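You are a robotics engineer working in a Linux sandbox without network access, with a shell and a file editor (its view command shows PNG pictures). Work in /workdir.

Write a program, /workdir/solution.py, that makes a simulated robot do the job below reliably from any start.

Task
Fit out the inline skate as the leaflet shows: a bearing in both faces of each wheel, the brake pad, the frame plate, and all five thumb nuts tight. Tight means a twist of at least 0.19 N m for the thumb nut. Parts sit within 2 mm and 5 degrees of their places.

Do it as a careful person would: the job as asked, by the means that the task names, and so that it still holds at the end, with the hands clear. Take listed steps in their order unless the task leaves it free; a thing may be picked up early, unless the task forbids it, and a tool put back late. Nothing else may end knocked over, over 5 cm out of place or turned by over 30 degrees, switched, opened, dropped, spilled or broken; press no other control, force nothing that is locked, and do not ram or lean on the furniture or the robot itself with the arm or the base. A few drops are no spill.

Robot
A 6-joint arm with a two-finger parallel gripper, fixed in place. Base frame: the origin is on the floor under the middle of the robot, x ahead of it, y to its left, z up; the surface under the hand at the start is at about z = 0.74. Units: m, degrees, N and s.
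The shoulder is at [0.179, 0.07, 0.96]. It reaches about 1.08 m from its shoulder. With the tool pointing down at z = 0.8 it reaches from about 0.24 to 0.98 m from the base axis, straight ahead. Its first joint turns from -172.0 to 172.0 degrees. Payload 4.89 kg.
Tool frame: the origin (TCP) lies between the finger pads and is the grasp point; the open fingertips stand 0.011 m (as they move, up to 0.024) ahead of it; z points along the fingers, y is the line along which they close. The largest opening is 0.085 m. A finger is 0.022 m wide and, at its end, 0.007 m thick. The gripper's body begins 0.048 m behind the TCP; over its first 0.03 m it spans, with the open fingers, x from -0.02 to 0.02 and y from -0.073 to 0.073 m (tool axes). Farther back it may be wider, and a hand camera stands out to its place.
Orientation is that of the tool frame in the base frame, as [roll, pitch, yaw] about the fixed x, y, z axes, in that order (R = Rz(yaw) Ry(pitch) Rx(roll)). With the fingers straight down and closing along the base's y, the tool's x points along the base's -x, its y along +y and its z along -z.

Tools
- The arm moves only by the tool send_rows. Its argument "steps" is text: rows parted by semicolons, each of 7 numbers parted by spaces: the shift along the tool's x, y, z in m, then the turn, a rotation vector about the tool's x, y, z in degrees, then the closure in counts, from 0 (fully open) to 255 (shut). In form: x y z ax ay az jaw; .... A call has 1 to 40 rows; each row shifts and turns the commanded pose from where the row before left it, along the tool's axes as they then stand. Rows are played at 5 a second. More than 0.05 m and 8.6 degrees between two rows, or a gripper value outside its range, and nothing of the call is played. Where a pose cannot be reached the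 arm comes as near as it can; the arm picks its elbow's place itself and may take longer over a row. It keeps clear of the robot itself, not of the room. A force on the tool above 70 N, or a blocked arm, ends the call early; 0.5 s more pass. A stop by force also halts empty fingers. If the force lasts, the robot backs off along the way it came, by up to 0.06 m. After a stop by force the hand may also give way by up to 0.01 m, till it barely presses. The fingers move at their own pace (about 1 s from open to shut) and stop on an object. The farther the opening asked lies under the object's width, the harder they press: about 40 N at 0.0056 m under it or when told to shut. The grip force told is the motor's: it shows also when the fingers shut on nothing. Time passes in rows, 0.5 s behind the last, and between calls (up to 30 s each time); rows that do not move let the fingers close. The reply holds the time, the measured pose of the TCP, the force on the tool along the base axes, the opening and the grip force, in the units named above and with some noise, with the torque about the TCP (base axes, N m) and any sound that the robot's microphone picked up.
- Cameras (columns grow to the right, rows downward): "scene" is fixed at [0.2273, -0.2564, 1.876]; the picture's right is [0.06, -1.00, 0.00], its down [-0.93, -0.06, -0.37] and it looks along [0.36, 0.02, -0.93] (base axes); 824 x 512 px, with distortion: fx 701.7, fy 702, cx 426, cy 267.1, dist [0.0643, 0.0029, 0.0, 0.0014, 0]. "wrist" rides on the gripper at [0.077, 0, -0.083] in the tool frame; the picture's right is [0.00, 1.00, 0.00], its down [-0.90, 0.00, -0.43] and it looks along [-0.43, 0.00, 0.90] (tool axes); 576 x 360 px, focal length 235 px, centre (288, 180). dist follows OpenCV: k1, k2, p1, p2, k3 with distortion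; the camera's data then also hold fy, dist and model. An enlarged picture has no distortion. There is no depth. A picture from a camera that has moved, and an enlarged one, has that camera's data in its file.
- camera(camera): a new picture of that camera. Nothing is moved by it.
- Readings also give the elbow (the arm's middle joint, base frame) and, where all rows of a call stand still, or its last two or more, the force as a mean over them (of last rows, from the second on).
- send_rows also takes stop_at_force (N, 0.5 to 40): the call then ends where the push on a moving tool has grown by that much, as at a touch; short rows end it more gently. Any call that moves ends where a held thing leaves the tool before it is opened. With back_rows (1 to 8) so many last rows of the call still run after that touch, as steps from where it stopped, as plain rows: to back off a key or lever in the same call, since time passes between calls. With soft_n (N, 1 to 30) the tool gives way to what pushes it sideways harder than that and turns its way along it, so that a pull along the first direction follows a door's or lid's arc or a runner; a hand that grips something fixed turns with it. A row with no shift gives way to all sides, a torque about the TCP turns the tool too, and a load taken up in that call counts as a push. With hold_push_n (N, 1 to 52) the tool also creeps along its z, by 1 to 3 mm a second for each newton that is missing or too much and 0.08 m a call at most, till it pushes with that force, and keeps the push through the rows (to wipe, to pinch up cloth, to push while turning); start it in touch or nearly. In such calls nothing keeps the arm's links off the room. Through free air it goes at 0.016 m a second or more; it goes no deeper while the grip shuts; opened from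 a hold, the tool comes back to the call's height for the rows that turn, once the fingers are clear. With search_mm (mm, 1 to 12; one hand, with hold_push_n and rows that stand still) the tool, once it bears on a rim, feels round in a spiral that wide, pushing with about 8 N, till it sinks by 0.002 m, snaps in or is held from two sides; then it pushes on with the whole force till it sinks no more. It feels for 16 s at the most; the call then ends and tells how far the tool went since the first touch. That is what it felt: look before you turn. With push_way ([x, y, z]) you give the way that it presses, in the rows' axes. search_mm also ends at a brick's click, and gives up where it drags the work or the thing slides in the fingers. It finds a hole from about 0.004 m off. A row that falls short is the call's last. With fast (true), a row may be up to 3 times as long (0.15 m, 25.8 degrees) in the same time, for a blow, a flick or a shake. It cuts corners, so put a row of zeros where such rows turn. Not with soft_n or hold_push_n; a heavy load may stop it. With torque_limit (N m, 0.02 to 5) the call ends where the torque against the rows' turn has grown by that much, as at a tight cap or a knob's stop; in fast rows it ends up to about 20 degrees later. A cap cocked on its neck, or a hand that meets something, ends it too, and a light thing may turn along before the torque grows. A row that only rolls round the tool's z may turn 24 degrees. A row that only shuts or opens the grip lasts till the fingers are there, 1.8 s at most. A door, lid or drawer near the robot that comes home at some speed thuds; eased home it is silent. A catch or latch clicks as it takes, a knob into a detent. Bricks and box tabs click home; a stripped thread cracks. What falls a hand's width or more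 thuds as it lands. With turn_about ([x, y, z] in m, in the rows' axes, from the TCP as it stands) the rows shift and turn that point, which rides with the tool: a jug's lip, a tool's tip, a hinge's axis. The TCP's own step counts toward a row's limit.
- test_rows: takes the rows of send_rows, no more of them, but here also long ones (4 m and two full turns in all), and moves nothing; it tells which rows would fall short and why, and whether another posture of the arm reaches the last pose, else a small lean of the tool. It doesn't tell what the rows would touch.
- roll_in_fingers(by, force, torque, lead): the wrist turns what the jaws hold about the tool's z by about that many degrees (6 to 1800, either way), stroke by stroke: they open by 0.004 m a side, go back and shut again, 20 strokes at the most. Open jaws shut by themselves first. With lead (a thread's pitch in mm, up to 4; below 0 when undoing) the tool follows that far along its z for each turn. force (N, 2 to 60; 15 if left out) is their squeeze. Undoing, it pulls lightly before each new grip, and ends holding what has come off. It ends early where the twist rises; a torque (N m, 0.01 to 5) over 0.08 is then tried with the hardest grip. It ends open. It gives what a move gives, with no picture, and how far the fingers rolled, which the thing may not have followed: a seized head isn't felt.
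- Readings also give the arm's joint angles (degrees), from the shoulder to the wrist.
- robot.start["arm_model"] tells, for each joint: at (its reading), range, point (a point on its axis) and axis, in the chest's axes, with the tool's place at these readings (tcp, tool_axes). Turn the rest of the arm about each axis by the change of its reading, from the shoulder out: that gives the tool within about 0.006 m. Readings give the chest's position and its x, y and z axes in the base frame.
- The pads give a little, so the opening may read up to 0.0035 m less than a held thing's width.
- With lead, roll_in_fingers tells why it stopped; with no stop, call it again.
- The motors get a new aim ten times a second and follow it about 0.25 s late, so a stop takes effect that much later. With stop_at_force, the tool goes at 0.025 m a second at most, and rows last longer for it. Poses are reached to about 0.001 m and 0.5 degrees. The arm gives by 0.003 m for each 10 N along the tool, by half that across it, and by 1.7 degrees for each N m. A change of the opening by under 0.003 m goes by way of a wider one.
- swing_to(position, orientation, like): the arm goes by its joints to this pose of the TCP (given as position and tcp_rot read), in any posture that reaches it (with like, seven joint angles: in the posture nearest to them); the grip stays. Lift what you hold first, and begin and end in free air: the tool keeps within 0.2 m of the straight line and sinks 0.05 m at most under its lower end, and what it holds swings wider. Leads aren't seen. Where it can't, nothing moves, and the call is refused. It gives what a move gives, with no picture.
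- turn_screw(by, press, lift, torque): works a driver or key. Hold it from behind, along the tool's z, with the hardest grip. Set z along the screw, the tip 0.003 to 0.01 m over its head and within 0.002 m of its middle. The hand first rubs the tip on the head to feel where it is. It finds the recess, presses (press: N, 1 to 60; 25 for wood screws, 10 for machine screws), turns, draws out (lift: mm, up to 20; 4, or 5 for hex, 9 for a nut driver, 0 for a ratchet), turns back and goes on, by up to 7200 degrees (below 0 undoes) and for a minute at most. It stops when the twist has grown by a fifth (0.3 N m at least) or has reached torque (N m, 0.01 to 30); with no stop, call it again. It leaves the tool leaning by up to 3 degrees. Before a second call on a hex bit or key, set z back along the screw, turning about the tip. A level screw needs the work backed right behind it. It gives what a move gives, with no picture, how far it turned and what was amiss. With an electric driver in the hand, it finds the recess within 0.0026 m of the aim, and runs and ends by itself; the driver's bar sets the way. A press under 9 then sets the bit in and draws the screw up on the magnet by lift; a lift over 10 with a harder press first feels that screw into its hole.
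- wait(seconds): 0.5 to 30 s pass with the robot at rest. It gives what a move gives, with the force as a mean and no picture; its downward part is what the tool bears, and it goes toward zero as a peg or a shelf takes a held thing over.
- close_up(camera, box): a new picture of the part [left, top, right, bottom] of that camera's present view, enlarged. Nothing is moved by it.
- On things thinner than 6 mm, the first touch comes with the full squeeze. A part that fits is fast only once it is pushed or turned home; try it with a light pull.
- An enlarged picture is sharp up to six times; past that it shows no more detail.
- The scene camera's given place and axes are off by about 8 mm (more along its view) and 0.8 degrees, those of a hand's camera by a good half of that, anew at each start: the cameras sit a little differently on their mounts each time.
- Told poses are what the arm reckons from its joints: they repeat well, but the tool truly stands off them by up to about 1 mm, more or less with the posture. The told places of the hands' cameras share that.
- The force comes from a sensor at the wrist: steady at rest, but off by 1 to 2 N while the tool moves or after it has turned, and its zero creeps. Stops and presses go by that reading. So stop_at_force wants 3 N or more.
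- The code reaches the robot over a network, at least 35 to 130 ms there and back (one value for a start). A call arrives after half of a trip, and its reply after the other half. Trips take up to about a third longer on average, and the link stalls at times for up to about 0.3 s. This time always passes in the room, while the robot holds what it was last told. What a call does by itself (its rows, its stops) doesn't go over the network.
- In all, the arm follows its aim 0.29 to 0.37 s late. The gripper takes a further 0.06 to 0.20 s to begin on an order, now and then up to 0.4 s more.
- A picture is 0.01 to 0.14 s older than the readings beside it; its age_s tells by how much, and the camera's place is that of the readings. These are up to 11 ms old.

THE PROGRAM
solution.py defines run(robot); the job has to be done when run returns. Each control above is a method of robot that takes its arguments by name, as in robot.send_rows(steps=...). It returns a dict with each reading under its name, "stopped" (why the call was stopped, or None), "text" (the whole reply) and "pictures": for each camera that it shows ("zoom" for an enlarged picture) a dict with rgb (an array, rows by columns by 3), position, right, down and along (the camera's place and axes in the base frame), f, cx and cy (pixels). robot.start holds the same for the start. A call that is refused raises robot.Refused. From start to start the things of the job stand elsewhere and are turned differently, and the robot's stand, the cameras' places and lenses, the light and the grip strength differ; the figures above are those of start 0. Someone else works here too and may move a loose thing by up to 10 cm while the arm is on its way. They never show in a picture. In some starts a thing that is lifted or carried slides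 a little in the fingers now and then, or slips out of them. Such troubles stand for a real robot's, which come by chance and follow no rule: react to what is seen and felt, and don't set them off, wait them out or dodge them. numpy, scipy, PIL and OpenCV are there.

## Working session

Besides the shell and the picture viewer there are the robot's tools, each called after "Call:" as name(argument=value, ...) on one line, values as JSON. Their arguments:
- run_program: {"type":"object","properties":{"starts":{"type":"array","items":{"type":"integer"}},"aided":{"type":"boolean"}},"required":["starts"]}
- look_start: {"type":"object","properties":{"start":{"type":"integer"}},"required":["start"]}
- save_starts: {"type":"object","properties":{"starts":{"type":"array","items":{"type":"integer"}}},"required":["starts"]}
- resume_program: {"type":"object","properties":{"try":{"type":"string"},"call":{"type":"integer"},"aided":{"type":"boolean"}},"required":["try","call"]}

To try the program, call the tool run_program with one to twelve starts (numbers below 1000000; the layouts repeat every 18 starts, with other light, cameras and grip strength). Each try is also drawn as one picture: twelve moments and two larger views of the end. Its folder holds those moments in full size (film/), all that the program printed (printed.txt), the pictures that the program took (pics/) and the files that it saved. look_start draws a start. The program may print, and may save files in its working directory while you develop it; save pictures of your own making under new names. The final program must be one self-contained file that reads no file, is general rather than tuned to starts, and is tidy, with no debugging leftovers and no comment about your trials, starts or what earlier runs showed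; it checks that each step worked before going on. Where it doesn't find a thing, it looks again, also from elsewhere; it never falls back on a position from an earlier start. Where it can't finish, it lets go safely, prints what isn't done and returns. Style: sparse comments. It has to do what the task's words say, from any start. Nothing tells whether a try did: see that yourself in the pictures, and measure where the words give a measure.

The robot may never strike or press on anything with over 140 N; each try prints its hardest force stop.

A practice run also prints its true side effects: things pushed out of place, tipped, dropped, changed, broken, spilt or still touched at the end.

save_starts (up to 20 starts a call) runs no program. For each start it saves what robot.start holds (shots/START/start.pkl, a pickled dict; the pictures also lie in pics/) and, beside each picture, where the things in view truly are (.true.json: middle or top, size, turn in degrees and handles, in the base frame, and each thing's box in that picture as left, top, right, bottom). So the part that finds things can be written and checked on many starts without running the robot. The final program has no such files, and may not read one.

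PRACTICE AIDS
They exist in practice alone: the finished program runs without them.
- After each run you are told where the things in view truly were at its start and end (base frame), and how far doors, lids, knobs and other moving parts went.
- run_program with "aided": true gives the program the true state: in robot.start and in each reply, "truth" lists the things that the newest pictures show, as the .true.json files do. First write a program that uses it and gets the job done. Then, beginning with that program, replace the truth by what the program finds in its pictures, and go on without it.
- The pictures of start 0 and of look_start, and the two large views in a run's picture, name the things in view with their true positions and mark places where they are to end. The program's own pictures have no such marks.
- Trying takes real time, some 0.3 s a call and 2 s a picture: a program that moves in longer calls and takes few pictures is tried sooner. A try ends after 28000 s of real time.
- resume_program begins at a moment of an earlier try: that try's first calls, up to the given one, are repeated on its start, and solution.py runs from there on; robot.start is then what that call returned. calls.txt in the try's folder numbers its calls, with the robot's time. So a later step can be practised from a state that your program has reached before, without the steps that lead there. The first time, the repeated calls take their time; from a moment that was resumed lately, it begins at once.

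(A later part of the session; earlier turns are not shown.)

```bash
    third, second, _, _ = wrist_joints(pose)
    return angle_of((second - third) @ pose.axes)


def within_reach(pose):
    """The pose, drawn toward the robot as far as is needed to reach it."""
    while stretch(pose) > EASY_STRETCH + 5 * MM and flat_distance(pose.origin, FIRST_AXIS) > 0.3:
        pose = pose.shifted(-3 * MM * heading(azimuth(pose.origin)))
    return pose


def fingertip_length(opening):
    return float(np.interp(opening / MM, [25, 37, 50, 59, 72, 85], [23.2, 22.0, 20.0, 18.4, 15.0, 10.3])) * MM


def finger_balls(pose, opening):
    """The fingers as rows of x, y, z, radius."""
    half, tip = opening / MM / 2, fingertip_length(opening) / MM
    balls = np.array([ball for side in (-1, 1) for ball in (
        (-7, side * (half + 4), tip - 4, 4), (0, side * (half + 4), tip - 4, 4), (7, side * (half + 4), tip - 4, 4),
        (0, side * (half + 4), tip - 22, 11), (0, side * (half + 12), tip - 52, 18))]) * MM
    return np.c_[pose.to_base(balls[:, :3]), balls[:, 3]]


def body_balls(pose):
    """Gripper body, camera and wrist as rows of x, y, z, radius."""
    balls = np.array([(0, -53, -60, 20), (0, 53, -60, 20), (0, 0, -100, 38), (0, 0, -140, 40), (0, 0, -190, 42),
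                      (0, 0, -255, 50), (82, 0, -96, 20), (-38, 0, -100, 26)]) * MM
    _, second, first, shoulder = wrist_joints(pose)
    joints = [second, (first + second) / 2, first, 0.88 * first + 0.12 * shoulder]
    return np.r_[np.c_[pose.to_base(balls[:, :3]), balls[:, 3]], np.c_[joints, [0.055] * 4]]


def poses_between(start, end, step):
    """Even steps from one pose to another, turning the way that the last joint can go."""
    yaw0, yaw1 = (arm_plane(p.origin) + wrap(p.yaw + 180 - arm_plane(p.origin)) for p in (start, end))
    if start.degrees_from(end) < 10:
        yaw1 = yaw0 + wrap(yaw1 - yaw0)
    tilt = turn("z", -yaw0) @ start.axes
    swing = Rotation.from_matrix(tilt.T @ turn("z", -yaw1) @ end.axes).as_rotvec()
    shift, degrees = end.origin - start.origin, abs(yaw1 - yaw0) + np.degrees(np.linalg.norm(swing))
    count = int(max(1, np.ceil(np.linalg.norm(shift) / step), np.ceil(degrees / 8.4)))
    return [Frame(start.origin + t * shift,
                  turn("z", yaw0 + t * (yaw1 - yaw0)) @ tilt @ Rotation.from_rotvec(t * swing).as_matrix())
            for t in np.arange(1, count + 1) / count]


def viewpoint(target, yaw, height, slant=0.0, lean=0.0):
    """Tool pose whose camera sees `target` from `height` above it, `slant` degrees off the vertical."""
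    axes = down(yaw, lean)
    camera = target + height * (UP - np.tan(np.radians(slant)) * heading(yaw))
    return Frame(camera - axes @ CAMERA_IN_TOOL, axes)


class Arm:
    """Moves the tool to poses in the base frame and takes wrist pictures."""

    def __init__(self, robot):
        self.robot = robot
        self.lens = View(robot.start["pictures"]["wrist"], np.zeros(6))
        self.mount = np.zeros(6)
        self.biases = [np.zeros(3)]
        self.jaw = 0
        self.adopt(robot.start)

    def read(self, reply):
        self.reply = reply
        self.pose = Frame(np.array(reply["position"]) - np.mean(self.biases, 0), turn("xyz", reply["tcp_rot"]))
        self.opening = reply["opening"]

    def adopt(self, reply):
        """Takes the measured pose as the one that the next rows start from."""
        self.read(reply)
        self.aim = self.pose

    def misses(self, pose):
        return float(np.linalg.norm(self.pose.origin - pose.origin)) + self.pose.degrees_from(pose) * MM

    def row(self, shift=(0, 0, 0), spin=(0, 0, 0)):
        return " ".join(f"{v:.6f}" for v in (*shift, *spin)) + f" {self.jaw}"

    def rows_to(self, goal, step):
        rows = []
        for pose in poses_between(self.aim, goal, step):
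            change = self.aim.inverse() @ pose
            rows.append(self.row(change.origin, Rotation.from_matrix(change.axes).as_rotvec(degrees=True)))
            self.aim = pose
        return rows

    def play(self, rows, **limits):
        """Plays rows; False if they were cut short."""
        for first in range(0, len(rows), 40):
            self.read(self.robot.send_rows(steps="; ".join(rows[first:first + 40]), **limits))
            #D trace(self, rows, limits)
            if self.reply["stopped"]:
                self.adopt(self.reply)
                return False
        return True

    def move(self, *poses, step=0.045):
        """Free move through the poses; what the tool lacks at the end is made up in the next move."""
        done = self.play([row for pose in poses for row in self.rows_to(pose, step)] + [self.row()] * 3)
        self.adopt(self.reply)
        return done

    def settle_at(self, pose):
        for _ in range(4):
            self.move(pose, step=0.01)
            if flat_distance(self.pose.origin, pose.origin) < 0.35 * MM and self.pose.degrees_from(pose) < 0.25:
                break

    def feel(self, pose, force=6, step=4 * MM):
        """Guarded move; True if it met something."""
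        return not self.play(self.rows_to(pose, step), stop_at_force=force)

    def back_off(self, distance):
        self.move(within_reach(self.aim.shifted(-distance * self.aim.axes[:, 2])), step=0.015)

    def set_opening(self, width):
        """Sets the opening for the rows to come."""
        self.jaw = int(np.clip(round(255 * (1 - width / MAX_OPENING)), 0, 255))

    def grip(self, width):
        self.set_opening(width)
        self.play([self.row()] * 3)

    def holds(self, width):
        asked = MAX_OPENING * (1 - self.jaw / 255)
        return max(width - 5 * MM, asked + MM) < self.opening < width + 2.5 * MM

    def roll(self, degrees):
        """Screws down what stands between the fingers; True once it resists with the nuts' torque."""
        self.adopt(self.robot.roll_in_fingers(by=degrees, force=15, torque=NUT_TORQUE, lead=NUT_LEAD))
        #D trace(self, [], "roll")
        self.set_opening(self.opening)
        return "rose to the torque" in self.reply["text"]

    def look(self, target=None, zoom=1.0):
        """Wrist picture, enlarged round `target` if that is given."""
        if target is None:
            view = View(self.robot.camera(camera="wrist")["pictures"]["wrist"], self.mount)
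        else:
            camera = Frame(CAMERA_IN_TOOL, turn("zy", [90, -CAMERA_PITCH]))
            self.lens.set_camera(self.pose @ camera @ mounted(self.mount))
            whole = np.array(self.lens.rgb.shape[1::-1])
            corner = np.clip(self.lens.project(target) - whole / zoom / 2, 0, whole - whole / zoom)
            box = [int(round(v)) for v in (*corner, *(corner + whole / zoom))]
            view = View(self.robot.close_up(camera="wrist", box=box)["pictures"]["zoom"], self.mount)
        self.biases.append(self.reply["position"] + self.pose.axes @ CAMERA_IN_TOOL - view.told.origin)
        return view
EOF
cat > src/d_room.py <<'EOF'
class Room:
    """What stands fixed round the skate, and the poses and ways that keep clear of it."""

    def __init__(self, skate):
        self.skate = skate
        self.leaflet = (-0.42, 0.1)
        self.fitted = False
        self.bare = np.zeros((0, 3))

    @property
    def table(self):
        return self.skate.origin[2]

    @property
    def facing(self):
        return self.skate.yaw + 90

    def measure_leaflet(self, view):
        """Finds the white leaflet's side edges against the blue partition."""
        x, z = np.meshgrid(np.arange(-0.5, 0.2, 2 * MM), np.linspace(0.17, 0.25, 9))
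        rgb = view.sample(self.skate.to_base(np.stack([x, LEAFLET_FOOT + LEAFLET_SLOPE * z, z], -1)))
        warmth = np.nan_to_num(np.median(rgb[..., 0] / (rgb[..., 2] + 1), 0))
        white = warmth > np.mean(np.percentile(warmth, [15, 70]))
        left = x[0, np.convolve(white, np.ones(round(LEAFLET_WIDTH / (2 * MM))), "valid").argmax()]
        self.leaflet = (left - 4 * MM, left + LEAFLET_WIDTH + 4 * MM)
        #D log("leaflet", self.leaflet, white.sum() * 2, np.percentile(warmth, [15, 70]))

    def measure_bare_table(self, views):
        """Notes where within easy reach there is room to put something down."""
        step = 0.01
        points = grid(self.skate.origin, 0.6, step)
        rgb = np.array([view.sample(points) for view in views])
        shade = rgb.mean(-1)
        bare = (~warm(rgb) & (shade > 0.5 * np.nanmedian(shade))).sum(0) > 0.5 * np.isfinite(shade).sum(0)
        bare &= self.on_table(points) & (self.distance(points.reshape(-1, 3)).reshape(bare.shape) > 0.01)
        roomy = ndimage.distance_transform_edt(bare) * step > 0.055
        self.bare = points[roomy & (flat_distance(points, FIRST_AXIS) < 0.87)]

    def on_table(self, points):
        local = self.skate.to_local(points)[..., :2]
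        return ((local > TABLE_CORNERS[0]) & (local < TABLE_CORNERS[1])).all(-1)

    def may_be_loose(self, view, spot):
        """False for what is seen off the table, printed on the leaflet or sitting on a stud."""
        view, (x, y, z) = view.within(self.skate), self.skate.to_local(spot)
        sight = view.origin + np.linspace(0, 1, 200)[:, None] * ([x, y, z] - view.origin)
        behind = sight[sight[:, 1] > LEAFLET_FOOT + LEAFLET_SLOPE * sight[:, 2] - 0.01]
        printed = len(behind) and self.leaflet[0] - 0.01 < behind[0, 0] < self.leaflet[1] + 0.01
        over_frame = sight[(sight[:, 2] > FRAME_TOP) & (sight[:, 2] < STUD_TIP + 0.01)]
        on_stud = (flat_distance(over_frame[:, None], STUDS) < 0.012).any()
        return self.on_table(spot) and not printed and not on_stud

    def distance(self, points):
        leaflet = [[(self.leaflet[0], LEAFLET_FOOT + LEAFLET_SLOPE * z, z), (self.leaflet[1], 0.9, z + 0.011)]
                   for z in np.arange(0, LEAFLET_HEIGHT, 0.011)]
        boxes = np.array([*FIXTURES, *leaflet] + [FITTED_PARTS] * self.fitted)
        local = self.skate.to_local(points)[:, None]
        outside = np.maximum(boxes[:, 0] - local, local - boxes[:, 1])
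        return (np.linalg.norm(np.maximum(outside, 0), axis=-1) + np.minimum(outside.max(-1), 0)).min(1)

    def clearance(self, pose, opening, clutter=()):
        """Least gap round the hand; `clutter` marks in plan where things as tall as a wheel lie."""
        fingers, body = finger_balls(pose, opening), body_balls(pose)
        balls = np.r_[fingers, body]
        gaps = [self.distance(balls[:, :3]) - balls[:, 3], body[:, 2] - body[:, 3] - self.table - WHEEL.height]
        if len(clutter):
            above = np.maximum(fingers[:, 2] - self.table - WHEEL.height, 0)
            gaps.append(np.hypot(flat_distance(fingers[:, None, :3], clutter).min(1), above) - fingers[:, 3])
        return min(gap.min() for gap in gaps)

    def best(self, options, pose_of, cost_of, opening, clutter=(), enough=0.012):
        """The option whose pose is reached with ease and leaves most room; costs count as lost room."""
        def worth(option):
            pose = pose_of(*option)
            span = stretch(pose)
            if span > FULL_STRETCH or abs(wrist_roll(pose)) > 165:
                return -np.inf
            room = min(self.clearance(pose, opening, clutter), enough)
            return room - cost_of(*option) - 1.5 * max(span - EASY_STRETCH, 0)

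        option = max(options, key=worth)
        #D log("   best", np.array([o for o in option if np.ndim(o) == 0]), "worth %.1f clear %.1f stretch %.3f roll %.0f" % (worth(option) / MM, self.clearance(pose_of(*option), opening, clutter) / MM, stretch(pose_of(*option)), wrist_roll(pose_of(*option))))
        if worth(option) == -np.inf:
            raise Trouble("it is out of reach")
        return option

    def vantage(self, target, height, yaw):
        """A pose that looks at `target` as steeply as reach and room allow."""
        def pose_of(swing, slant, rise):
            return viewpoint(target, yaw + swing, height + rise, slant, max(slant - 12, 0))

        def cost_of(swing, slant, rise):
            return (0.2 * slant + 0.03 * abs(swing)) * MM + 0.08 * rise

        options = [(swing, slant, rise) for swing in range(-60, 61, 20) for slant in range(6, 55, 4)
                   for rise in (0, 0.05, 0.12)]
        return pose_of(*self.best(options, pose_of, cost_of, MAX_OPENING, enough=0.025))

    def raised(self, pose):
        return within_reach(pose.shifted(max(self.table + CARRY_HEIGHT - pose.origin[2], 0) * UP))

    def in_lane(self, pose):
        beyond = max(self.skate.to_local(pose.origin)[1] - FRONT_LANE, 0)
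        return within_reach(pose.shifted(-beyond * self.skate.axes[:, 1]))

    def route(self, start, goal, carrying):
        """Poses that lead to `goal`. Loads go along the table's front, where a dropped part is easy to get."""
        def risk(route):
            poses = [pose for a, b in zip([start] + route, route) for pose in poses_between(a, b, 0.02)]
            return sum(max(0.02 - self.clearance(pose, 0.06), 0) ** 2 for pose in poses) + 1e-6 * len(route)

        first, last = self.raised(start), self.raised(goal)
        by_lane = [first, self.in_lane(first), self.in_lane(last), last, goal]
        if carrying:
            return by_lane
        return min([goal], [first, last, goal], by_lane, key=risk)
EOF
cat > src/e_job.py <<'EOF'
@dataclass
class Held:
    width: float
    grip: Frame     # the part's frame, counted in the tool's
    source: Frame   # where it lay
    kind: Kind = None

    def tool_for(self, place):
        return place @ self.grip.inverse()


def grasp_pose(kind, place, yaw, lean):
    """Tool pose that grips a round part whose underside is at `place`."""
    axes = down(yaw, lean)
    outward = -axes[:, 0] * (1 if lean >= 0 else -1)
    if lean:
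        slope = np.radians(abs(lean))
        overlap = min(FINGER_HALF_WIDTH * np.cos(slope), 3.5 * MM / np.tan(slope))
        corner = place + 1.5 * MM * UP - overlap * at_height(outward, 0) / np.cos(slope)
        tips = corner + FINGER_HALF_WIDTH * outward
    else:
        tips = place + kind.tips * UP + kind.offset * outward
    return Frame(tips - fingertip_length(kind.width) * axes[:, 2], axes)


def clutter_round(view, centre):
    points = grid(centre, 0.08, 2 * MM)
    return points[ndimage.binary_opening(warm(view.sample(points)))]


class Job:
    def __init__(self, robot):
        self.arm = Arm(robot)
        self.room = None
        self.overview = []
        self.loose = {kind: [] for kind in KINDS}
        self.held = None

    # Moving

    def check_grip(self):
        if self.held and not self.arm.holds(self.held.width):
            self.held = None
            raise Slipped("it slipped out of the fingers")

    def travel(self, goal):
        arm = self.arm
        for _ in range(3):
            arm.move(*self.room.route(arm.aim, goal, self.held is not None), step=0.03 if self.held else 0.045)
            if arm.reply["stopped"]:
                arm.move(arm.aim)
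            elif arm.misses(goal) > 2.5 * MM:
                arm.move(goal)
            self.check_grip()
            if arm.misses(goal) < 5 * MM:
                return
        raise Trouble("the arm is blocked")

    def let_go(self, opening, distance):
        self.arm.grip(opening)
        self.held = None
        self.arm.back_off(distance)

    # Getting to know the bench

    def find_skate(self):
        arm = self.arm
        arm.set_opening(0)
        arm.move(arm.aim.shifted(max(TABLE + 0.41 - arm.aim.origin[2], 0) * UP))
        for radius in (0.58, 0.48):
            for yaw in (-20, -45, 5, 30, -70):
                arm.move(viewpoint(at_height(FIRST_AXIS + radius * heading(yaw), TABLE), yaw, 0.52, lean=-15))
                skate = skate_in(arm.look())
                if skate:
                    return skate
        raise Trouble("the skate was not found")

    def survey(self, height=0.5, rows=(0.0,), count=5):
        """Pictures of the whole table from above."""
        room, views = self.room, []
        self.arm.set_opening(0)
        for y in rows:
            for x in np.linspace(-0.4, 0.4, count):
                pose = viewpoint(room.skate.to_base([x, y, 0]), room.facing, height, lean=-8)
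                while room.clearance(within_reach(pose), 0) < 0.03 and pose.origin[2] < room.table + 0.5:
                    pose = pose.shifted(0.02 * (UP - room.skate.axes[:, 1]))
                self.travel(within_reach(pose))
                views.append(self.arm.look())
        return views

    def sightings(self, views, kind):
        """Places where the pictures show loose parts of this kind, the most often seen first."""
        groups = []
        for view in views:
            centre = at_height(view.origin, self.room.table + kind.height + PEG_TOP * (kind is BEARING))
            height = view.origin[2] - centre[2]
            for spot in spots(view, kind, centre, 1.1 * height, height / 280):
                if self.room.may_be_loose(view, spot):
                    near = [group for group in groups if flat_distance(group[0], spot) < 0.4 * kind.width + 0.012]
                    near[0].append(spot) if near else groups.append([spot])
        groups.sort(key=lambda group: (-min(len(group), 2), flat_distance(group[0], FIRST_AXIS)))
        return [np.median(group, 0) for group in groups]

    def read_overview(self, leaflet_view):
        for view in (leaflet_view, *self.overview):
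            view.set_mount(self.arm.mount)
        self.room.measure_leaflet(leaflet_view)
        self.room.measure_bare_table(self.overview)
        self.loose = {kind: self.sightings(self.overview, kind) for kind in KINDS}
        #D [log("loose", k.name, np.array([self.room.skate.to_local(p)[:2] for p in self.loose[k]]).T / MM) for k in KINDS]; log("bare", len(self.room.bare))

    def bare_spots(self, near):
        """Free places on the table, the nearest first."""
        points = self.room.bare
        for kind in KINDS:
            for place in self.loose[kind]:
                points = points[flat_distance(points, place) > 0.05 + kind.width / 2]
        if not len(points):
            raise Trouble("there is no free place on the table")
        return points[np.argsort(flat_distance(points, near))]

    def touch_table(self):
        arm, room = self.arm, self.room
        arm.set_opening(0)
        for spot in self.bare_spots(room.skate.origin)[::15][:4]:
            pose = Frame(spot + fingertip_length(0) * UP, down(room.facing))
            self.travel(pose.shifted(0.045 * UP))
            arm.feel(pose.shifted(6 * MM * UP)) or arm.feel(pose.shifted(-6 * MM * UP), force=5, step=MM)
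            rise = arm.pose.origin[2] - pose.origin[2]
            #D log("table", rise / MM)
            arm.back_off(0.045)
            if abs(rise) < 5 * MM:
                room.skate = room.skate.shifted(rise * UP)
                return
        raise Trouble("the table was not felt")

    def calibrate(self):
        """Finds how the wrist camera sits on its mount, from the rack of bearings."""
        arm, room = self.arm, self.room
        for rise in (0, 0.02, 0.04):
            bearings = self.loose[BEARING]
            if len(bearings) >= 4:
                rack = at_height(np.median(bearings, 0), room.table + PEG_TOP + BEARING.height)
                arm.set_opening(MAX_OPENING)
                views = []
                for yaw, height, slant in ((-90, 0.28, 20), (0, 0.28, 5), (90, 0.28, 20),
                                           (90, 0.14, 25), (0, 0.14, 25), (-90, 0.14, 25)):
                    self.travel(room.in_clear(viewpoint(rack, room.facing + yaw, height + rise, slant)))
                    views.append(arm.look(rack, height / 0.14))
                mount = fit_mount(views, rack[2])
                if mount is not None:
                    arm.mount = mount
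                    return
            self.loose[BEARING] = self.sightings(self.survey(0.4), BEARING)
        raise Trouble("the bearings were not found")

    def measure_studs(self):
        """Refines the skate's frame from the collars of the studs, each seen from straight above."""
        arm, room = self.arm, self.room
        for height in (0.19, 0.22, 0.17):
            seen, shift = {}, np.zeros(3)
            for i, stud in enumerate(STUDS):
                nominal = room.skate.to_base(stud + COLLAR_TOP * UP)
                for _ in range(3):
                    self.travel(viewpoint(nominal + shift, room.facing, height).shifted(-self.camera_error()))
                    view = arm.look(nominal + shift, 4)
                    centre, _ = match_circle(view, nominal + shift, COLLAR_EDGES, 6 * MM if seen else 0.018)
                    circle = fit_circle(view, centre, COLLAR_EDGES)
                    shift = (circle.centre if circle else centre) - nominal
                    #D log("stud", i, circle, shift / MM, flat_distance(nominal + shift, view.origin) / MM)
                    if circle and flat_distance(circle.centre, view.origin) < 4 * MM:
                        seen[i] = circle.centre
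                        break
            if len(seen) >= 4:
                skate, misfit = fit_level_frame(STUDS[list(seen)], list(seen.values()), room.table)
                #D log("skate", skate.origin / MM, skate.yaw, misfit / MM)
                if misfit < 0.7 * MM:
                    room.skate = skate
                    return
        raise Trouble("the studs were not found")

    def camera_error(self):
        return down(self.room.facing) @ CAMERA_AXES @ self.arm.mount[:3]

    def learn_bench(self):
        room = self.room = Room(self.find_skate())
        self.travel(viewpoint(room.skate.to_base([-0.15, -0.1, 0]), room.facing, 0.5, lean=30))
        leaflet_view = self.arm.look()
        room.measure_leaflet(leaflet_view)
        self.overview = self.survey()
        room.skate = skate_in(self.overview[2]) or room.skate
        self.read_overview(leaflet_view)
        self.touch_table()
        self.calibrate()
        for view in self.overview:
            view.set_mount(self.arm.mount)
        skate = skate_in(self.overview[2]) or room.skate
        room.skate = Frame(at_height(skate.origin, room.table), skate.axes)
        self.measure_studs()
        self.read_overview(leaflet_view)

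    # Finding and taking round parts

    def measure(self, kind, guess, levels, zoom):
        """The underside of the part whose top is seen at `guess`, standing on one of `levels`."""
        view = self.arm.look(guess, zoom)
        tops = self.room.table + kind.height + np.array(levels)
        circle = find_circle(view, [view.in_line(guess, z) for z in tops], kind.edges, 8 * MM)
        #D log("   measure", kind.name, circle and (circle.centre / MM, round(circle.scale, 4), round(circle.spread / MM, 3), by_size(view, circle)[2] / MM - self.room.table / MM - kind.height / MM))
        if circle is None:
            return None
        top = tops[abs(tops - by_size(view, circle)[2]).argmin()]
        if abs(top - by_size(view, circle)[2]) > 0.06 * (view.origin[2] - top):
            return None
        return view.in_line(circle.centre, top) - kind.height * UP

    def locate(self, kind):
        """Looks closely at the next loose part of this kind; its place and a picture of its surroundings."""
        arm, room = self.arm, self.room
        for search in (None, {}, dict(height=0.34, rows=(-0.06, 0.13), count=7)):
            if search is not None:
                self.loose[kind] = self.sightings(self.survey(**search), kind)
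            arm.set_opening(kind.width + 0.016)
            for _ in range(len(self.loose[kind]) + 3):
                if not self.loose[kind]:
                    break
                guess = self.loose[kind].pop(0)
                self.travel(room.vantage(guess, 0.22, azimuth(guess)))
                view = arm.look()
                seen = self.sightings([view], kind)
                spot = min(seen + [guess + 0.03 * heading(0)], key=lambda place: flat_distance(place, guess))
                place = self.measure(kind, spot if flat_distance(spot, guess) < 0.029 else guess, LEVELS, 4)
                if place is not None and room.may_be_loose(view, place + kind.height * UP):
                    self.loose[kind] = [p for p in self.loose[kind] if flat_distance(p, place) > 0.7 * kind.width]
                    return place, view
                self.note_strays(kind, [p for p in seen if 0.029 < flat_distance(p, guess) < 0.15])
        raise Trouble(f"no {kind.name} was found")

    def note_strays(self, kind, places):
        """Puts those of the places that are new first in line; True if there were any."""
        known = self.loose[kind]
        strays = [place for place in places if all(flat_distance(place, other) > 0.015 for other in known)]
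        #D log("strays", kind.name, [self.room.skate.to_local(p) / MM for p in strays])
        self.loose[kind] = strays + known
        return bool(strays)

    def look_for_stray(self, kind):
        """After a part got away: looks under the hand, then over the whole table."""
        self.arm.set_opening(MAX_OPENING)
        below = at_height(self.arm.pose.origin, self.room.table)
        self.travel(self.room.vantage(below, 0.32, azimuth(below)))
        if not self.note_strays(kind, self.sightings([self.arm.look()], kind)):
            self.note_strays(kind, self.sightings(self.survey(0.4), kind))

    def plan_grasp(self, kind, place, view, swing):
        room = self.room
        raised = place[2] - room.table > 5 * MM
        on_peg = abs(place[2] - room.table - PEG_TOP) < MM
        lift = 0 if on_peg else max(1.5 * MM - kind.tips, 0)
        clutter = ()
        if not raised:
            clutter = clutter_round(view, place + 8 * MM * UP)
            own = [view.in_line(place + z * UP, place[2] + 8 * MM) for z in np.linspace(0, kind.height, 5)]
            clutter = clutter[flat_distance(clutter[:, None], own).min(1) > kind.width / 2 + 3 * MM]

        def pose_of(yaw, lean, place=place):
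            return grasp_pose(kind, place + (0 if lean else lift) * UP, yaw, lean)

        def cost_of(yaw, lean):
            if lean:
                return (6 + 0.15 * abs(lean) + 2 * (lean < 0)) * MM
            return 0.02 * MM * abs(wrap(yaw - room.facing - kind.yaw - swing))

        options = [(room.facing + yaw, 0) for yaw in range(-180, 180, 5)]
        if stretch(pose_of(0, 0)) > EASY_STRETCH:
            options += [(azimuth(place) + yaw + 180 * (lean < 0), lean)
                        for yaw in range(-40, 41, 5) for lean in range(-51, 40, 3) if abs(lean) > 5]
        yaw, lean = room.best(options, pose_of, cost_of, kind.width + 0.016, clutter)
        return lambda place: pose_of(yaw, lean, place), yaw

    def pick(self, kind):
        arm = self.arm
        for swing in (0, 0, 60, -60, 90, 0):
            place, view = self.locate(kind)
            pose_at, yaw = self.plan_grasp(kind, place, view, swing)
            pose, hover = pose_at(place), max(kind.height + 0.026, 0.04)
            self.travel(within_reach(pose.shifted(-hover * pose.axes[:, 2])))
            seen = self.measure(kind, place + kind.height * UP, [place[2] - self.room.table], 3)
            #D log("   at hover", kind.name, place / MM, None if seen is None else (seen - place) / MM, truth_near(kind.name, place))
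            if seen is not None and flat_distance(seen, place) < 6 * MM:
                pose = pose_at(seen)
                arm.move(within_reach(pose.shifted(-(hover - 0.012) * pose.axes[:, 2])))
                arm.feel(pose)
                if arm.misses(pose) < 4 * MM:
                    arm.grip(kind.squeeze)
                    if arm.holds(kind.width):
                        source = Frame(seen, turn("z", yaw))
                        self.held = Held(kind.width, Frame(arm.pose.origin, pose.axes).inverse() @ source, source, kind)
                        self.held.grip.origin[1] = 0
                        #D log("   held", self.held.grip.origin / MM)
                        arm.move(within_reach(arm.aim.shifted(0.035 * UP)), step=0.01)
                        self.check_grip()
                        return
                self.let_go(kind.width + 0.016, hover)
            self.loose[kind].insert(0, place + kind.height * UP)
        raise Trouble(f"the {kind.name} could not be gripped")

    def set_down(self):
        """Puts the held round part on a free place of the table, first in line to be taken again."""
        arm, held = self.arm, self.held

        def pose_of(spot):
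            yaw = held.source.yaw + azimuth(spot) - azimuth(held.source.origin)
            return held.tool_for(Frame(at_height(spot, self.room.table), turn("z", yaw)))

        spots_left = self.bare_spots(arm.pose.origin)
        for _ in range(4):
            spot, = self.room.best([(s,) for s in spots_left[:150:3]], pose_of,
                                   lambda s: 0.03 * flat_distance(s, arm.pose.origin), held.width + 0.01, enough=0.025)
            pose = pose_of(spot)
            self.travel(pose.shifted(0.04 * UP))
            arm.feel(pose.shifted(0.01 * UP), force=5) or arm.feel(pose.shifted(-8 * MM * UP), force=5, step=1.5 * MM)
            self.check_grip()
            #D log("   set down", spot / MM, (arm.pose.origin - pose.origin) / MM)
            spots_left = spots_left[flat_distance(spots_left, spot) > 0.06]
            if arm.pose.origin[2] < pose.origin[2] + 9 * MM or not len(spots_left):
                break
        self.let_go(held.width + 0.012, 0.05)
        self.loose[held.kind].insert(0, at_height(spot, self.room.table + held.kind.height))

    # Fitting round parts

    def check_hold(self):
        """Measures where the held round part sits in the fingers; False if it needs a new grip."""
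        arm, held = self.arm, self.held
        kind = held.kind
        top = (arm.pose @ held.grip).to_base(kind.height * UP)
        view = arm.look(top, 2.6)
        guesses = [view.in_line(top, top[2] + z * MM) for z in (-5, 0, 5)]
        circle = find_circle(view, guesses, kind.edges, 7 * MM, oval=True)
        #D log("   in hand", kind.name, circle and ((view.in_line(circle.centre, top[2]) - top) @ arm.pose.axes / MM, (by_size(view, circle) - top) @ arm.pose.axes / MM, round(circle.squash, 3), round(circle.spread / MM, 3)))
        if circle is None:
            return False
        slide = view.in_line(circle.centre, top[2]) - top
        if np.linalg.norm(slide) > 2 * MM or abs(by_size(view, circle)[2] - top[2]) > 4 * MM or abs(circle.squash) > 0.06:
            return False
        held.grip = held.grip.shifted(slide @ arm.pose.axes)
        return True

    def slide_on(self, seat):
        """Brings the held part down over its stud and lets it go; False if it is still held."""
        arm, held, room, kind = self.arm, self.held, self.room, seat.kind
        stud, axes = room.skate.to_base(STUDS[seat.stud]), turn("z", room.facing + kind.yaw)

        def pose_at(height, x=0, y=0):
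            return held.tool_for(Frame(stud + height * UP + axes @ [x * MM, y * MM, 0], axes))

        if abs(pose_at(0).axes[2, 2]) < np.cos(np.radians(3)):
            return False
        self.travel(pose_at(STUD_TIP + 0.012))
        overhang = held.grip.origin[2] - fingertip_length(kind.width)
        lowest = max(seat.top - kind.height + 3 * MM, seat.floor + 1.5 * MM - overhang)
        for x, y in ((0, 0), (1.3, 0), (-1.3, 0), (0, 1.3), (0, -1.3)):
            if not self.check_hold():
                return False
            arm.settle_at(pose_at(STUD_TIP + 3 * MM, x, y))
            if not arm.feel(pose_at(STUD_TIP - 7 * MM, x, y), force=5, step=1.5 * MM):
                arm.feel(pose_at(lowest, x, y), force=5, step=3 * MM)
            depth = STUD_TIP - room.skate.to_local((arm.pose @ held.grip).origin)[2]
            #D log("   on stud", seat.name, x, y, "depth %.1f" % (depth / MM), room.skate.to_local((arm.pose @ held.grip).origin - stud + room.skate.origin) / MM)
            if depth > 2 * MM:
                self.let_go(kind.release, 0 if kind is NUT else depth + 0.012)
                return True
            arm.move(pose_at(STUD_TIP + 8 * MM), step=0.005)
            self.check_grip()
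        return False

    def feel_top(self, local, top, opening, force, swing=0):
        """Presses with the fingertips at a place on the skate; how far above `top` they stop."""
        arm, room = self.arm, self.room
        pose = Frame(room.skate.to_base(local) + (top + fingertip_length(opening)) * UP, down(room.facing + swing))
        above = pose.shifted((max(STUD_TIP - top, 0.012) + 0.012) * UP)
        arm.set_opening(opening)
        if flat_distance(arm.pose.origin, above.origin) > 0.07:
            self.travel(above)
        arm.move(above)
        if abs(arm.opening - opening) > 2 * MM:
            arm.grip(opening)
        if not arm.feel(pose.shifted(4 * MM * UP), force=force):
            arm.feel(pose.shifted(-5 * MM * UP), force=force, step=1.5 * MM)
        rise = arm.pose.origin[2] - pose.origin[2]
        #D log("   feel top", local / MM, "rise %.1f" % (rise / MM))
        arm.move(above, step=0.015)
        return rise

    def press_home(self, seat):
        """Presses the part down; False if it is not on its stud."""
        arm, room = self.arm, self.room
        for force, swing in ((6, 0), (12, 60), (20, -60), (25, 0)):
            rise = self.feel_top(STUDS[seat.stud], seat.top, seat.kind.astride, force, swing)
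            if rise < 1.5 * MM:
                break
        else:
            raise Trouble(f"{seat.name} does not go home")
        if seat.top > seat.floor:
            return rise > -2.5 * MM
        place = room.skate.to_base(STUDS[seat.stud] + seat.top * UP)
        for height in (0.17, 0.21):
            self.travel(viewpoint(place, room.facing, height).shifted(-self.camera_error()))
            view = arm.look(place, 4)
            circle = find_circle(view, [place], seat.kind.edges, MM)
            #D log("   seen home", circle and ((by_size(view, circle) - place) / MM, circle.spread / MM))
            if circle and abs(circle.scale - 1) < 0.04:
                return True
        return False

    def screw_down(self, seat):
        """Runs the nut on this stud down till it is tight; False if there is none."""
        arm, room = self.arm, self.room
        for _ in range(3):
            rise = self.feel_top(STUDS[seat.stud], seat.top, 0, 5)
            if rise < -1.5 * MM:
                return False
            tips = seat.top + rise - NUT.height + 3.5 * MM
            pose = Frame(room.skate.to_base(STUDS[seat.stud] + (tips + fingertip_length(0)) * UP), down(room.facing))
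            arm.grip(NUT.release + 4 * MM)
            arm.settle_at(pose.shifted(0.016 * UP))
            tight = False
            if not arm.feel(pose):
                for _ in range(4):
                    tight = arm.roll(1800)
                    if tight or arm.pose.origin[2] < pose.origin[2] - rise - 2 * MM:
                        break
            arm.back_off(0.03)
            if tight and abs(self.feel_top(STUDS[seat.stud], seat.top, 0, 5)) < 1.5 * MM:
                return True
        raise Trouble(f"{seat.name} does not run down tight")

    def fit(self, seat):
        #D log("=====", seat.name, STATE["calls"], self.arm.reply["time_s"])
        finish = self.screw_down if seat.kind is NUT else self.press_home
        for _ in range(8):
            try:
                self.pick(seat.kind)
                if not self.slide_on(seat):
                    self.set_down()
                    continue
                if seat.kind is NUT:
                    self.arm.back_off(0.025)
            except Slipped:
                #D log("SLIPPED")
                self.arm.back_off(0.03)
                if flat_distance(self.room.skate.to_local(self.arm.pose.origin), STUDS[seat.stud]) > 0.015:
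                    self.look_for_stray(seat.kind)
                    continue
            if finish(seat):
                self.room.fitted |= seat.kind is WHEEL
                return
            self.look_for_stray(seat.kind)
        raise Trouble(f"{seat.name} does not go on")

    # The frame plate

    def loose_plates(self, view, z):
        return [plate for plate in plates_in(view, z)
                if self.room.on_table(plate.origin) and flat_distance(plate.origin, self.room.skate.origin) > 0.04]

    def locate_plate(self, guess):
        arm, room = self.arm, self.room
        z = room.table + REST_TOP + PLATE_THICKNESS
        for height in (None, 0.5, 0.42):
            views = self.overview if height is None else self.survey(height)
            bars = [bar.origin for view in views for bar in red_bars(view, z)
                    if room.on_table(bar.origin) and flat_distance(bar.origin, room.skate.origin) > 0.07]
            arm.set_opening(PLATE_WIDTH + 0.02)
            for middle in ([guess] if guess is not None and height is None else []) + bars[:1]:
                for _ in range(2):
                    self.travel(room.vantage(middle, 0.42, azimuth(middle)))
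                    view = arm.look()
                    plates = self.loose_plates(view, z)
                    #D log("plates", plates, truth_near("plate", middle))
                    if plates:
                        return plates[0], view
                    middle = middle - 0.07 * heading(azimuth(middle))
        raise Trouble("the frame plate was not found")

    def pick_plate(self, guess):
        arm, room = self.arm, self.room
        opening = PLATE_WIDTH + 0.018

        def pose_of(along, flip, lean):
            axes = down(plate.yaw + flip, lean)
            tips = plate.to_base([along, PLATE_MIDDLE, -PLATE_THICKNESS - 3 * MM])
            tips[2] = max(tips[2], room.table + 1.5 * MM + FINGER_HALF_WIDTH * abs(np.sin(np.radians(lean))))
            return Frame(tips - fingertip_length(PLATE_WIDTH) * axes[:, 2], axes)

        def cost_of(along, flip, lean):
            return 0.2 * abs(along - 8 * MM) + (flip / 30 + 0.5 * abs(lean)) * MM

        for _ in range(4):
            plate, view = self.locate_plate(guess)
            guess = plate.origin
            clutter = clutter_round(view, plate.origin - 6 * MM * UP)
            clutter = clutter[abs(plate.to_local(clutter)[:, 1] - PLATE_MIDDLE) > PLATE_WIDTH / 2 + 5 * MM]
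            options = [(along * MM, flip, lean) for along in range(-16, 25, 4) for flip in (0, 180)
                       for lean in range(-21, 22, 3)]
            choice = room.best(options, pose_of, cost_of, opening, clutter, enough=6 * MM)
            pose = pose_of(*choice)
            arm.set_opening(opening)
            self.travel(within_reach(pose.shifted(-0.045 * pose.axes[:, 2])))
            seen = fit_plate(arm.look(plate.origin - 5 * MM * plate.axes[:, 0], 1.4), plate)
            if seen is None:
                continue
            rest = min((0, REST_TOP), key=lambda level: abs(room.table + level + PLATE_THICKNESS - seen.origin[2]))
            if abs(room.table + rest + PLATE_THICKNESS - seen.origin[2]) < 3 * MM and abs(seen.axes[2, 0]) < 0.03:
                seen = Frame(at_height(seen.origin, room.table + rest + PLATE_THICKNESS), turn("z", seen.yaw))
            plate, pose = seen, None
            pose = pose_of(*choice)
            arm.move(within_reach(pose.shifted(-0.03 * pose.axes[:, 2])))
            arm.feel(pose)
            if arm.misses(pose) < 4 * MM:
                arm.grip(0)
                if arm.holds(PLATE_WIDTH):
                    self.held = Held(PLATE_WIDTH, arm.pose.inverse() @ plate, plate)
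                    #D log("   held plate", self.held.grip.origin / MM, Rotation.from_matrix(self.held.grip.axes).as_euler("xyz", degrees=True))
                    arm.move(within_reach(arm.aim.shifted(0.035 * UP)), step=0.008)
                    self.check_grip()
                    return
            self.let_go(opening, 0.045)
        raise Trouble("the frame plate could not be gripped")

    def check_plate_hold(self):
        """Measures where the plate sits in the fingers; False if it needs a new grip."""
        arm, held = self.arm, self.held
        expected = arm.pose @ held.grip
        seen = fit_plate(arm.look(expected.origin + 0.02 * arm.pose.axes[:, 0], 1.15), expected)
        if seen is None:
            return False
        held.grip = arm.pose.inverse() @ seen
        tips = held.grip.to_local([0, 0, fingertip_length(PLATE_WIDTH)])
        #D log("   plate in hand", held.grip.origin / MM, Rotation.from_matrix(held.grip.axes).as_euler("xyz", degrees=True), tips / MM, truth_near("plate", seen.origin))
        return tips[2] > -PLATE_THICKNESS - 5 * MM

    def lay_plate(self):
        """Hangs the plate on the studs' tips, its far edge raised so that the finger clears the sole."""
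        arm, held, room = self.arm, self.held, self.room

        def pose_at(height, roll, x=0, y=0):
            underside = room.skate @ Frame(np.array([x * MM, y * MM, height]), turn("x", roll))
            return held.tool_for(underside.shifted(PLATE_THICKNESS * underside.axes[:, 2]))

        self.travel(pose_at(0.13, 0))
        if not self.check_plate_hold():
            return False
        arm.move(pose_at(0.115, PLATE_ROLL), pose_at(STUD_TIP + 0.012, PLATE_ROLL), step=0.01)
        for x, y in ((0, 0), (0, 1.2), (0, -1.2), (1.3, 0), (-1.3, 0)):
            self.check_grip()
            if not self.check_plate_hold():
                return False
            arm.settle_at(pose_at(STUD_TIP + 4 * MM, PLATE_ROLL, x, y))
            arm.feel(pose_at(STUD_TIP - 6 * MM, PLATE_ROLL, x, y), force=5, step=MM)
            underside = room.skate.to_local((arm.pose @ held.grip).to_base(-PLATE_THICKNESS * UP))
            #D log("   plate on studs", x, y, underside / MM, truth_near("plate", arm.pose.origin))
            if underside[2] < STUD_TIP - 0.5 * MM:
                self.let_go(PLATE_WIDTH + 6 * MM, 0.04)
                return True
            arm.move(pose_at(STUD_TIP + 0.01, PLATE_ROLL), step=0.005)
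        return False

    def put_plate_back(self):
        pose = self.held.tool_for(self.held.source)
        self.travel(within_reach(pose.shifted(0.04 * UP)))
        self.arm.feel(pose.shifted(-4 * MM * UP), step=2 * MM)
        self.let_go(PLATE_WIDTH + 0.016, 0.05)

    def press_plate(self):
        """Presses along the row of holes till the plate lies on the wheels all along."""
        for force in (8, 15, 25):
            rises = [self.feel_top(np.array([x, 2 * MM, 0]), PLATE_TOP, 0, force) for x in (-0.0285, -0.0905, 0.093)]
            if min(rises) < -3 * MM:
                return False
            if max(rises) < 1.5 * MM:
                return True
        return False

    def fit_frame_plate(self):
        #D log("===== plate", STATE["calls"], self.arm.reply["time_s"])
        guess = None
        for _ in range(5):
            try:
                self.pick_plate(guess)
                guess = self.held.source.origin
                if not self.lay_plate():
                    self.put_plate_back()
                    continue
            except Slipped:
                #D log("SLIPPED")
                self.arm.back_off(0.04)
                guess = at_height(self.arm.pose.origin, self.room.table)
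                continue
            if self.press_plate():
                return
        raise Trouble("the frame plate does not go on")

    # The whole job

    def withdraw(self):
        """Puts down what is held and leaves the hand well above the table."""
        arm = self.arm
        try:
            if self.held:
                self.set_down() if self.held.kind else self.put_plate_back()
        except Trouble:
            arm.feel(arm.aim.shifted(-0.2 * UP), step=2 * MM)
            self.let_go(arm.opening + 0.01, 0.05)
        if self.room:
            raised = self.room.raised(arm.aim)
            arm.move(raised, within_reach(self.room.in_lane(raised).shifted(0.1 * UP)))


def run(robot):
    job = Job(robot)
    steps = [(seat.name, job.fit, [seat]) for seat in UNDER_PLATE]
    steps += [("frame plate", job.fit_frame_plate, [])]
    steps += [(seat.name, job.fit, [seat]) for seat in OVER_PLATE]
    undone = [name for name, _, _ in steps]
    try:
        job.learn_bench()
        for name, step, arguments in steps:
            step(*arguments)
            undone.remove(name)
    except (Trouble, robot.Refused) as trouble:
        print(f"Stopped: {trouble}.")
    job.withdraw()
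    print("Not done: " + ", ".join(undone) + "." if undone else "The skate is fitted out.")
EOF
python3 - <<'EOF'
p='/workdir/src/d_room.py'; s=open(p).read()
s=s.replace('''    def raised(self, pose):''','''    def in_clear(self, pose):
        """The pose, raised and drawn to the front as far as is needed to keep clear."""
        while self.clearance(within_reach(pose), 0.06) < 0.02 and pose.origin[2] < self.table + 0.5:
            pose = pose.shifted(0.01 * (UP - self.skate.axes[:, 1]))
        return within_reach(pose)

    def raised(self, pose):''')
open(p,'w').write(s)
p='/workdir/src/e_job.py'; s=open(p).read()
s=s.replace('''                pose = viewpoint(room.skate.to_base([x, y, 0]), room.facing, height, lean=-8)
                while room.clearance(within_reach(pose), 0) < 0.03 and pose.origin[2] < room.table + 0.5:
                    pose = pose.shifted(0.02 * (UP - room.skate.axes[:, 1]))
                self.travel(within_reach(pose))
''','''                self.travel(room.in_clear(viewpoint(room.skate.to_base([x, y, 0]), room.facing, height, lean=-8)))
''')
open(p,'w').write(s)
p='/workdir/src/c_arm.py'; s=open(p).read()
s=s.replace('''            camera = Frame(CAMERA_IN_TOOL, turn("zy", [90, -CAMERA_PITCH]))
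            self.lens.set_camera(self.pose @ camera @ mounted(self.mount))
''','''            self.lens.set_camera(self.pose @ Frame(CAMERA_IN_TOOL, CAMERA_AXES) @ mounted(self.mount))
''')
open(p,'w').write(s)
p='/workdir/src/a_head.py'; s=open(p).read()
s=s.replace('CAMERA_PITCH = 25.5','CAMERA_AXES = Rotation.from_euler("zy", [90, -25.5], degrees=True).as_matrix()')
open(p,'w').write(s)
p='/workdir/src/z_debug.py'; s=open(p).read()
s=s.replace("'yaw %.0f' % angle_of(-arm.rotation[:, 0]), 'lag %.1f' % (arm.lag() * 1000)","'yaw %.0f' % wrap(arm.pose.yaw + 180), 'lag %.1f' % (arm.misses(arm.aim) * 1000)")
s=s.replace("p=self.position, R=self.rotation","p=self.pose.origin, R=self.pose.axes")
s=s.replace("class Counting:",'''def truth_near(name, place):
    T = [t for t in STATE.get('truth', []) if name in t['name'] and 'board' not in t['name']]
    if not T: return ''
    t = min(T, key=lambda t: flat_distance(t['centre'], place))
    return t['centre'], t['yaw'], t.get('tilt'), t['foot_top_z']
class Counting:''')
s=s.replace("return [l[:170] for l","return [l.replace(\"the commanded pose now lies on the row's line, as far along as the tool got\", '').replace('the force on the tool changed by as much as was asked', 'force')[:170] for l")
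open(p,'w').write(s)
EOF
python3 build.py debug; python3 -c "
from ld import *
print(CAMERA_AXES); 
for yaw in (0,90,-90,170): print(wrist_roll(Frame(np.array([.439,-.3816,1.06]),down(yaw))))"
```

```text
1420 lines
[[ 0.   -0.9  -0.43]
 [ 1.    0.    0.  ]
 [ 0.   -0.43  0.9 ]]
59.07374360754058
149.0737436075406
-30.926256392459425
-130.92625639245944
```

Call:
run_program(starts=[14], aided=true)

```text
start 14: the program ran to its end; ended at 1914 s after 661 calls; force stops 0; side effects: none; picture: runs/018_start14/film.png
truly, at the start (base frame, m): ball bearing middle [0.587, 0.166, 0.76], turned -90.0 degrees; ball bearing middle [0.587, 0.11, 0.76], turned -90.0 degrees; ball bearing middle [0.643, 0.166, 0.76], turned -90.0 degrees; ball bearing middle [0.643, 0.11, 0.76], turned -90.0 degrees; ball bearing middle [0.699, 0.166, 0.76], turned -90.0 degrees; ball bearing middle [0.699, 0.11, 0.76], turned -90.0 degrees; ball bearing middle [0.755, 0.166, 0.76], turned -90.0 degrees; ball bearing middle [0.755, 0.11, 0.76], turned -90.0 degrees; skate wheel middle [0.555, 0.279, 0.751], turned -31.0 degrees; skate wheel middle [0.72, 0.3, 0.751], turned 47.0 degrees; skate wheel middle [0.56, -0.076, 0.751], turned 169.0 degrees; skate wheel middle [0.856, 0.307, 0.751], turned 64.0 degrees; brake pad middle [0.617, -0.476, 0.751], turned 28.0 degrees; outer frame plate middle [0.728, -0.377, 0.755], turned 8.0 degrees; thumb nut middle [0.779, -0.583, 0.747], turned 36.0 degrees; thumb nut middle [0.568, -0.614, 0.747], turned -104.0 degrees
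truly, at the end (base frame, m): skate wheel middle [0.65, -0.099, 0.798], turned -33.0 degrees; skate wheel middle [0.65, -0.161, 0.798], turned 48.0 degrees; skate wheel middle [0.65, -0.038, 0.798], turned 169.0 degrees; skate wheel middle [0.65, -0.223, 0.798], turned 63.0 degrees; brake pad middle [0.658, -0.28, 0.798], turned 35.0 degrees; outer frame plate middle [0.661, -0.158, 0.813], turned -90.0 degrees; thumb nut middle [0.65, -0.223, 0.823], turned 36.0 degrees; thumb nut middle [0.65, -0.099, 0.823], turned -104.0 degrees; thumb nut middle [0.65, -0.161, 0.823], turned 148.0 degrees; thumb nut middle [0.65, -0.037, 0.823], turned -97.0 degrees; thumb nut middle [0.658, -0.28, 0.822], turned -86.0 degrees; frame rest middle [0.728, -0.377, 0.746], turned 8.0 degrees
The skate is fitted out.
```

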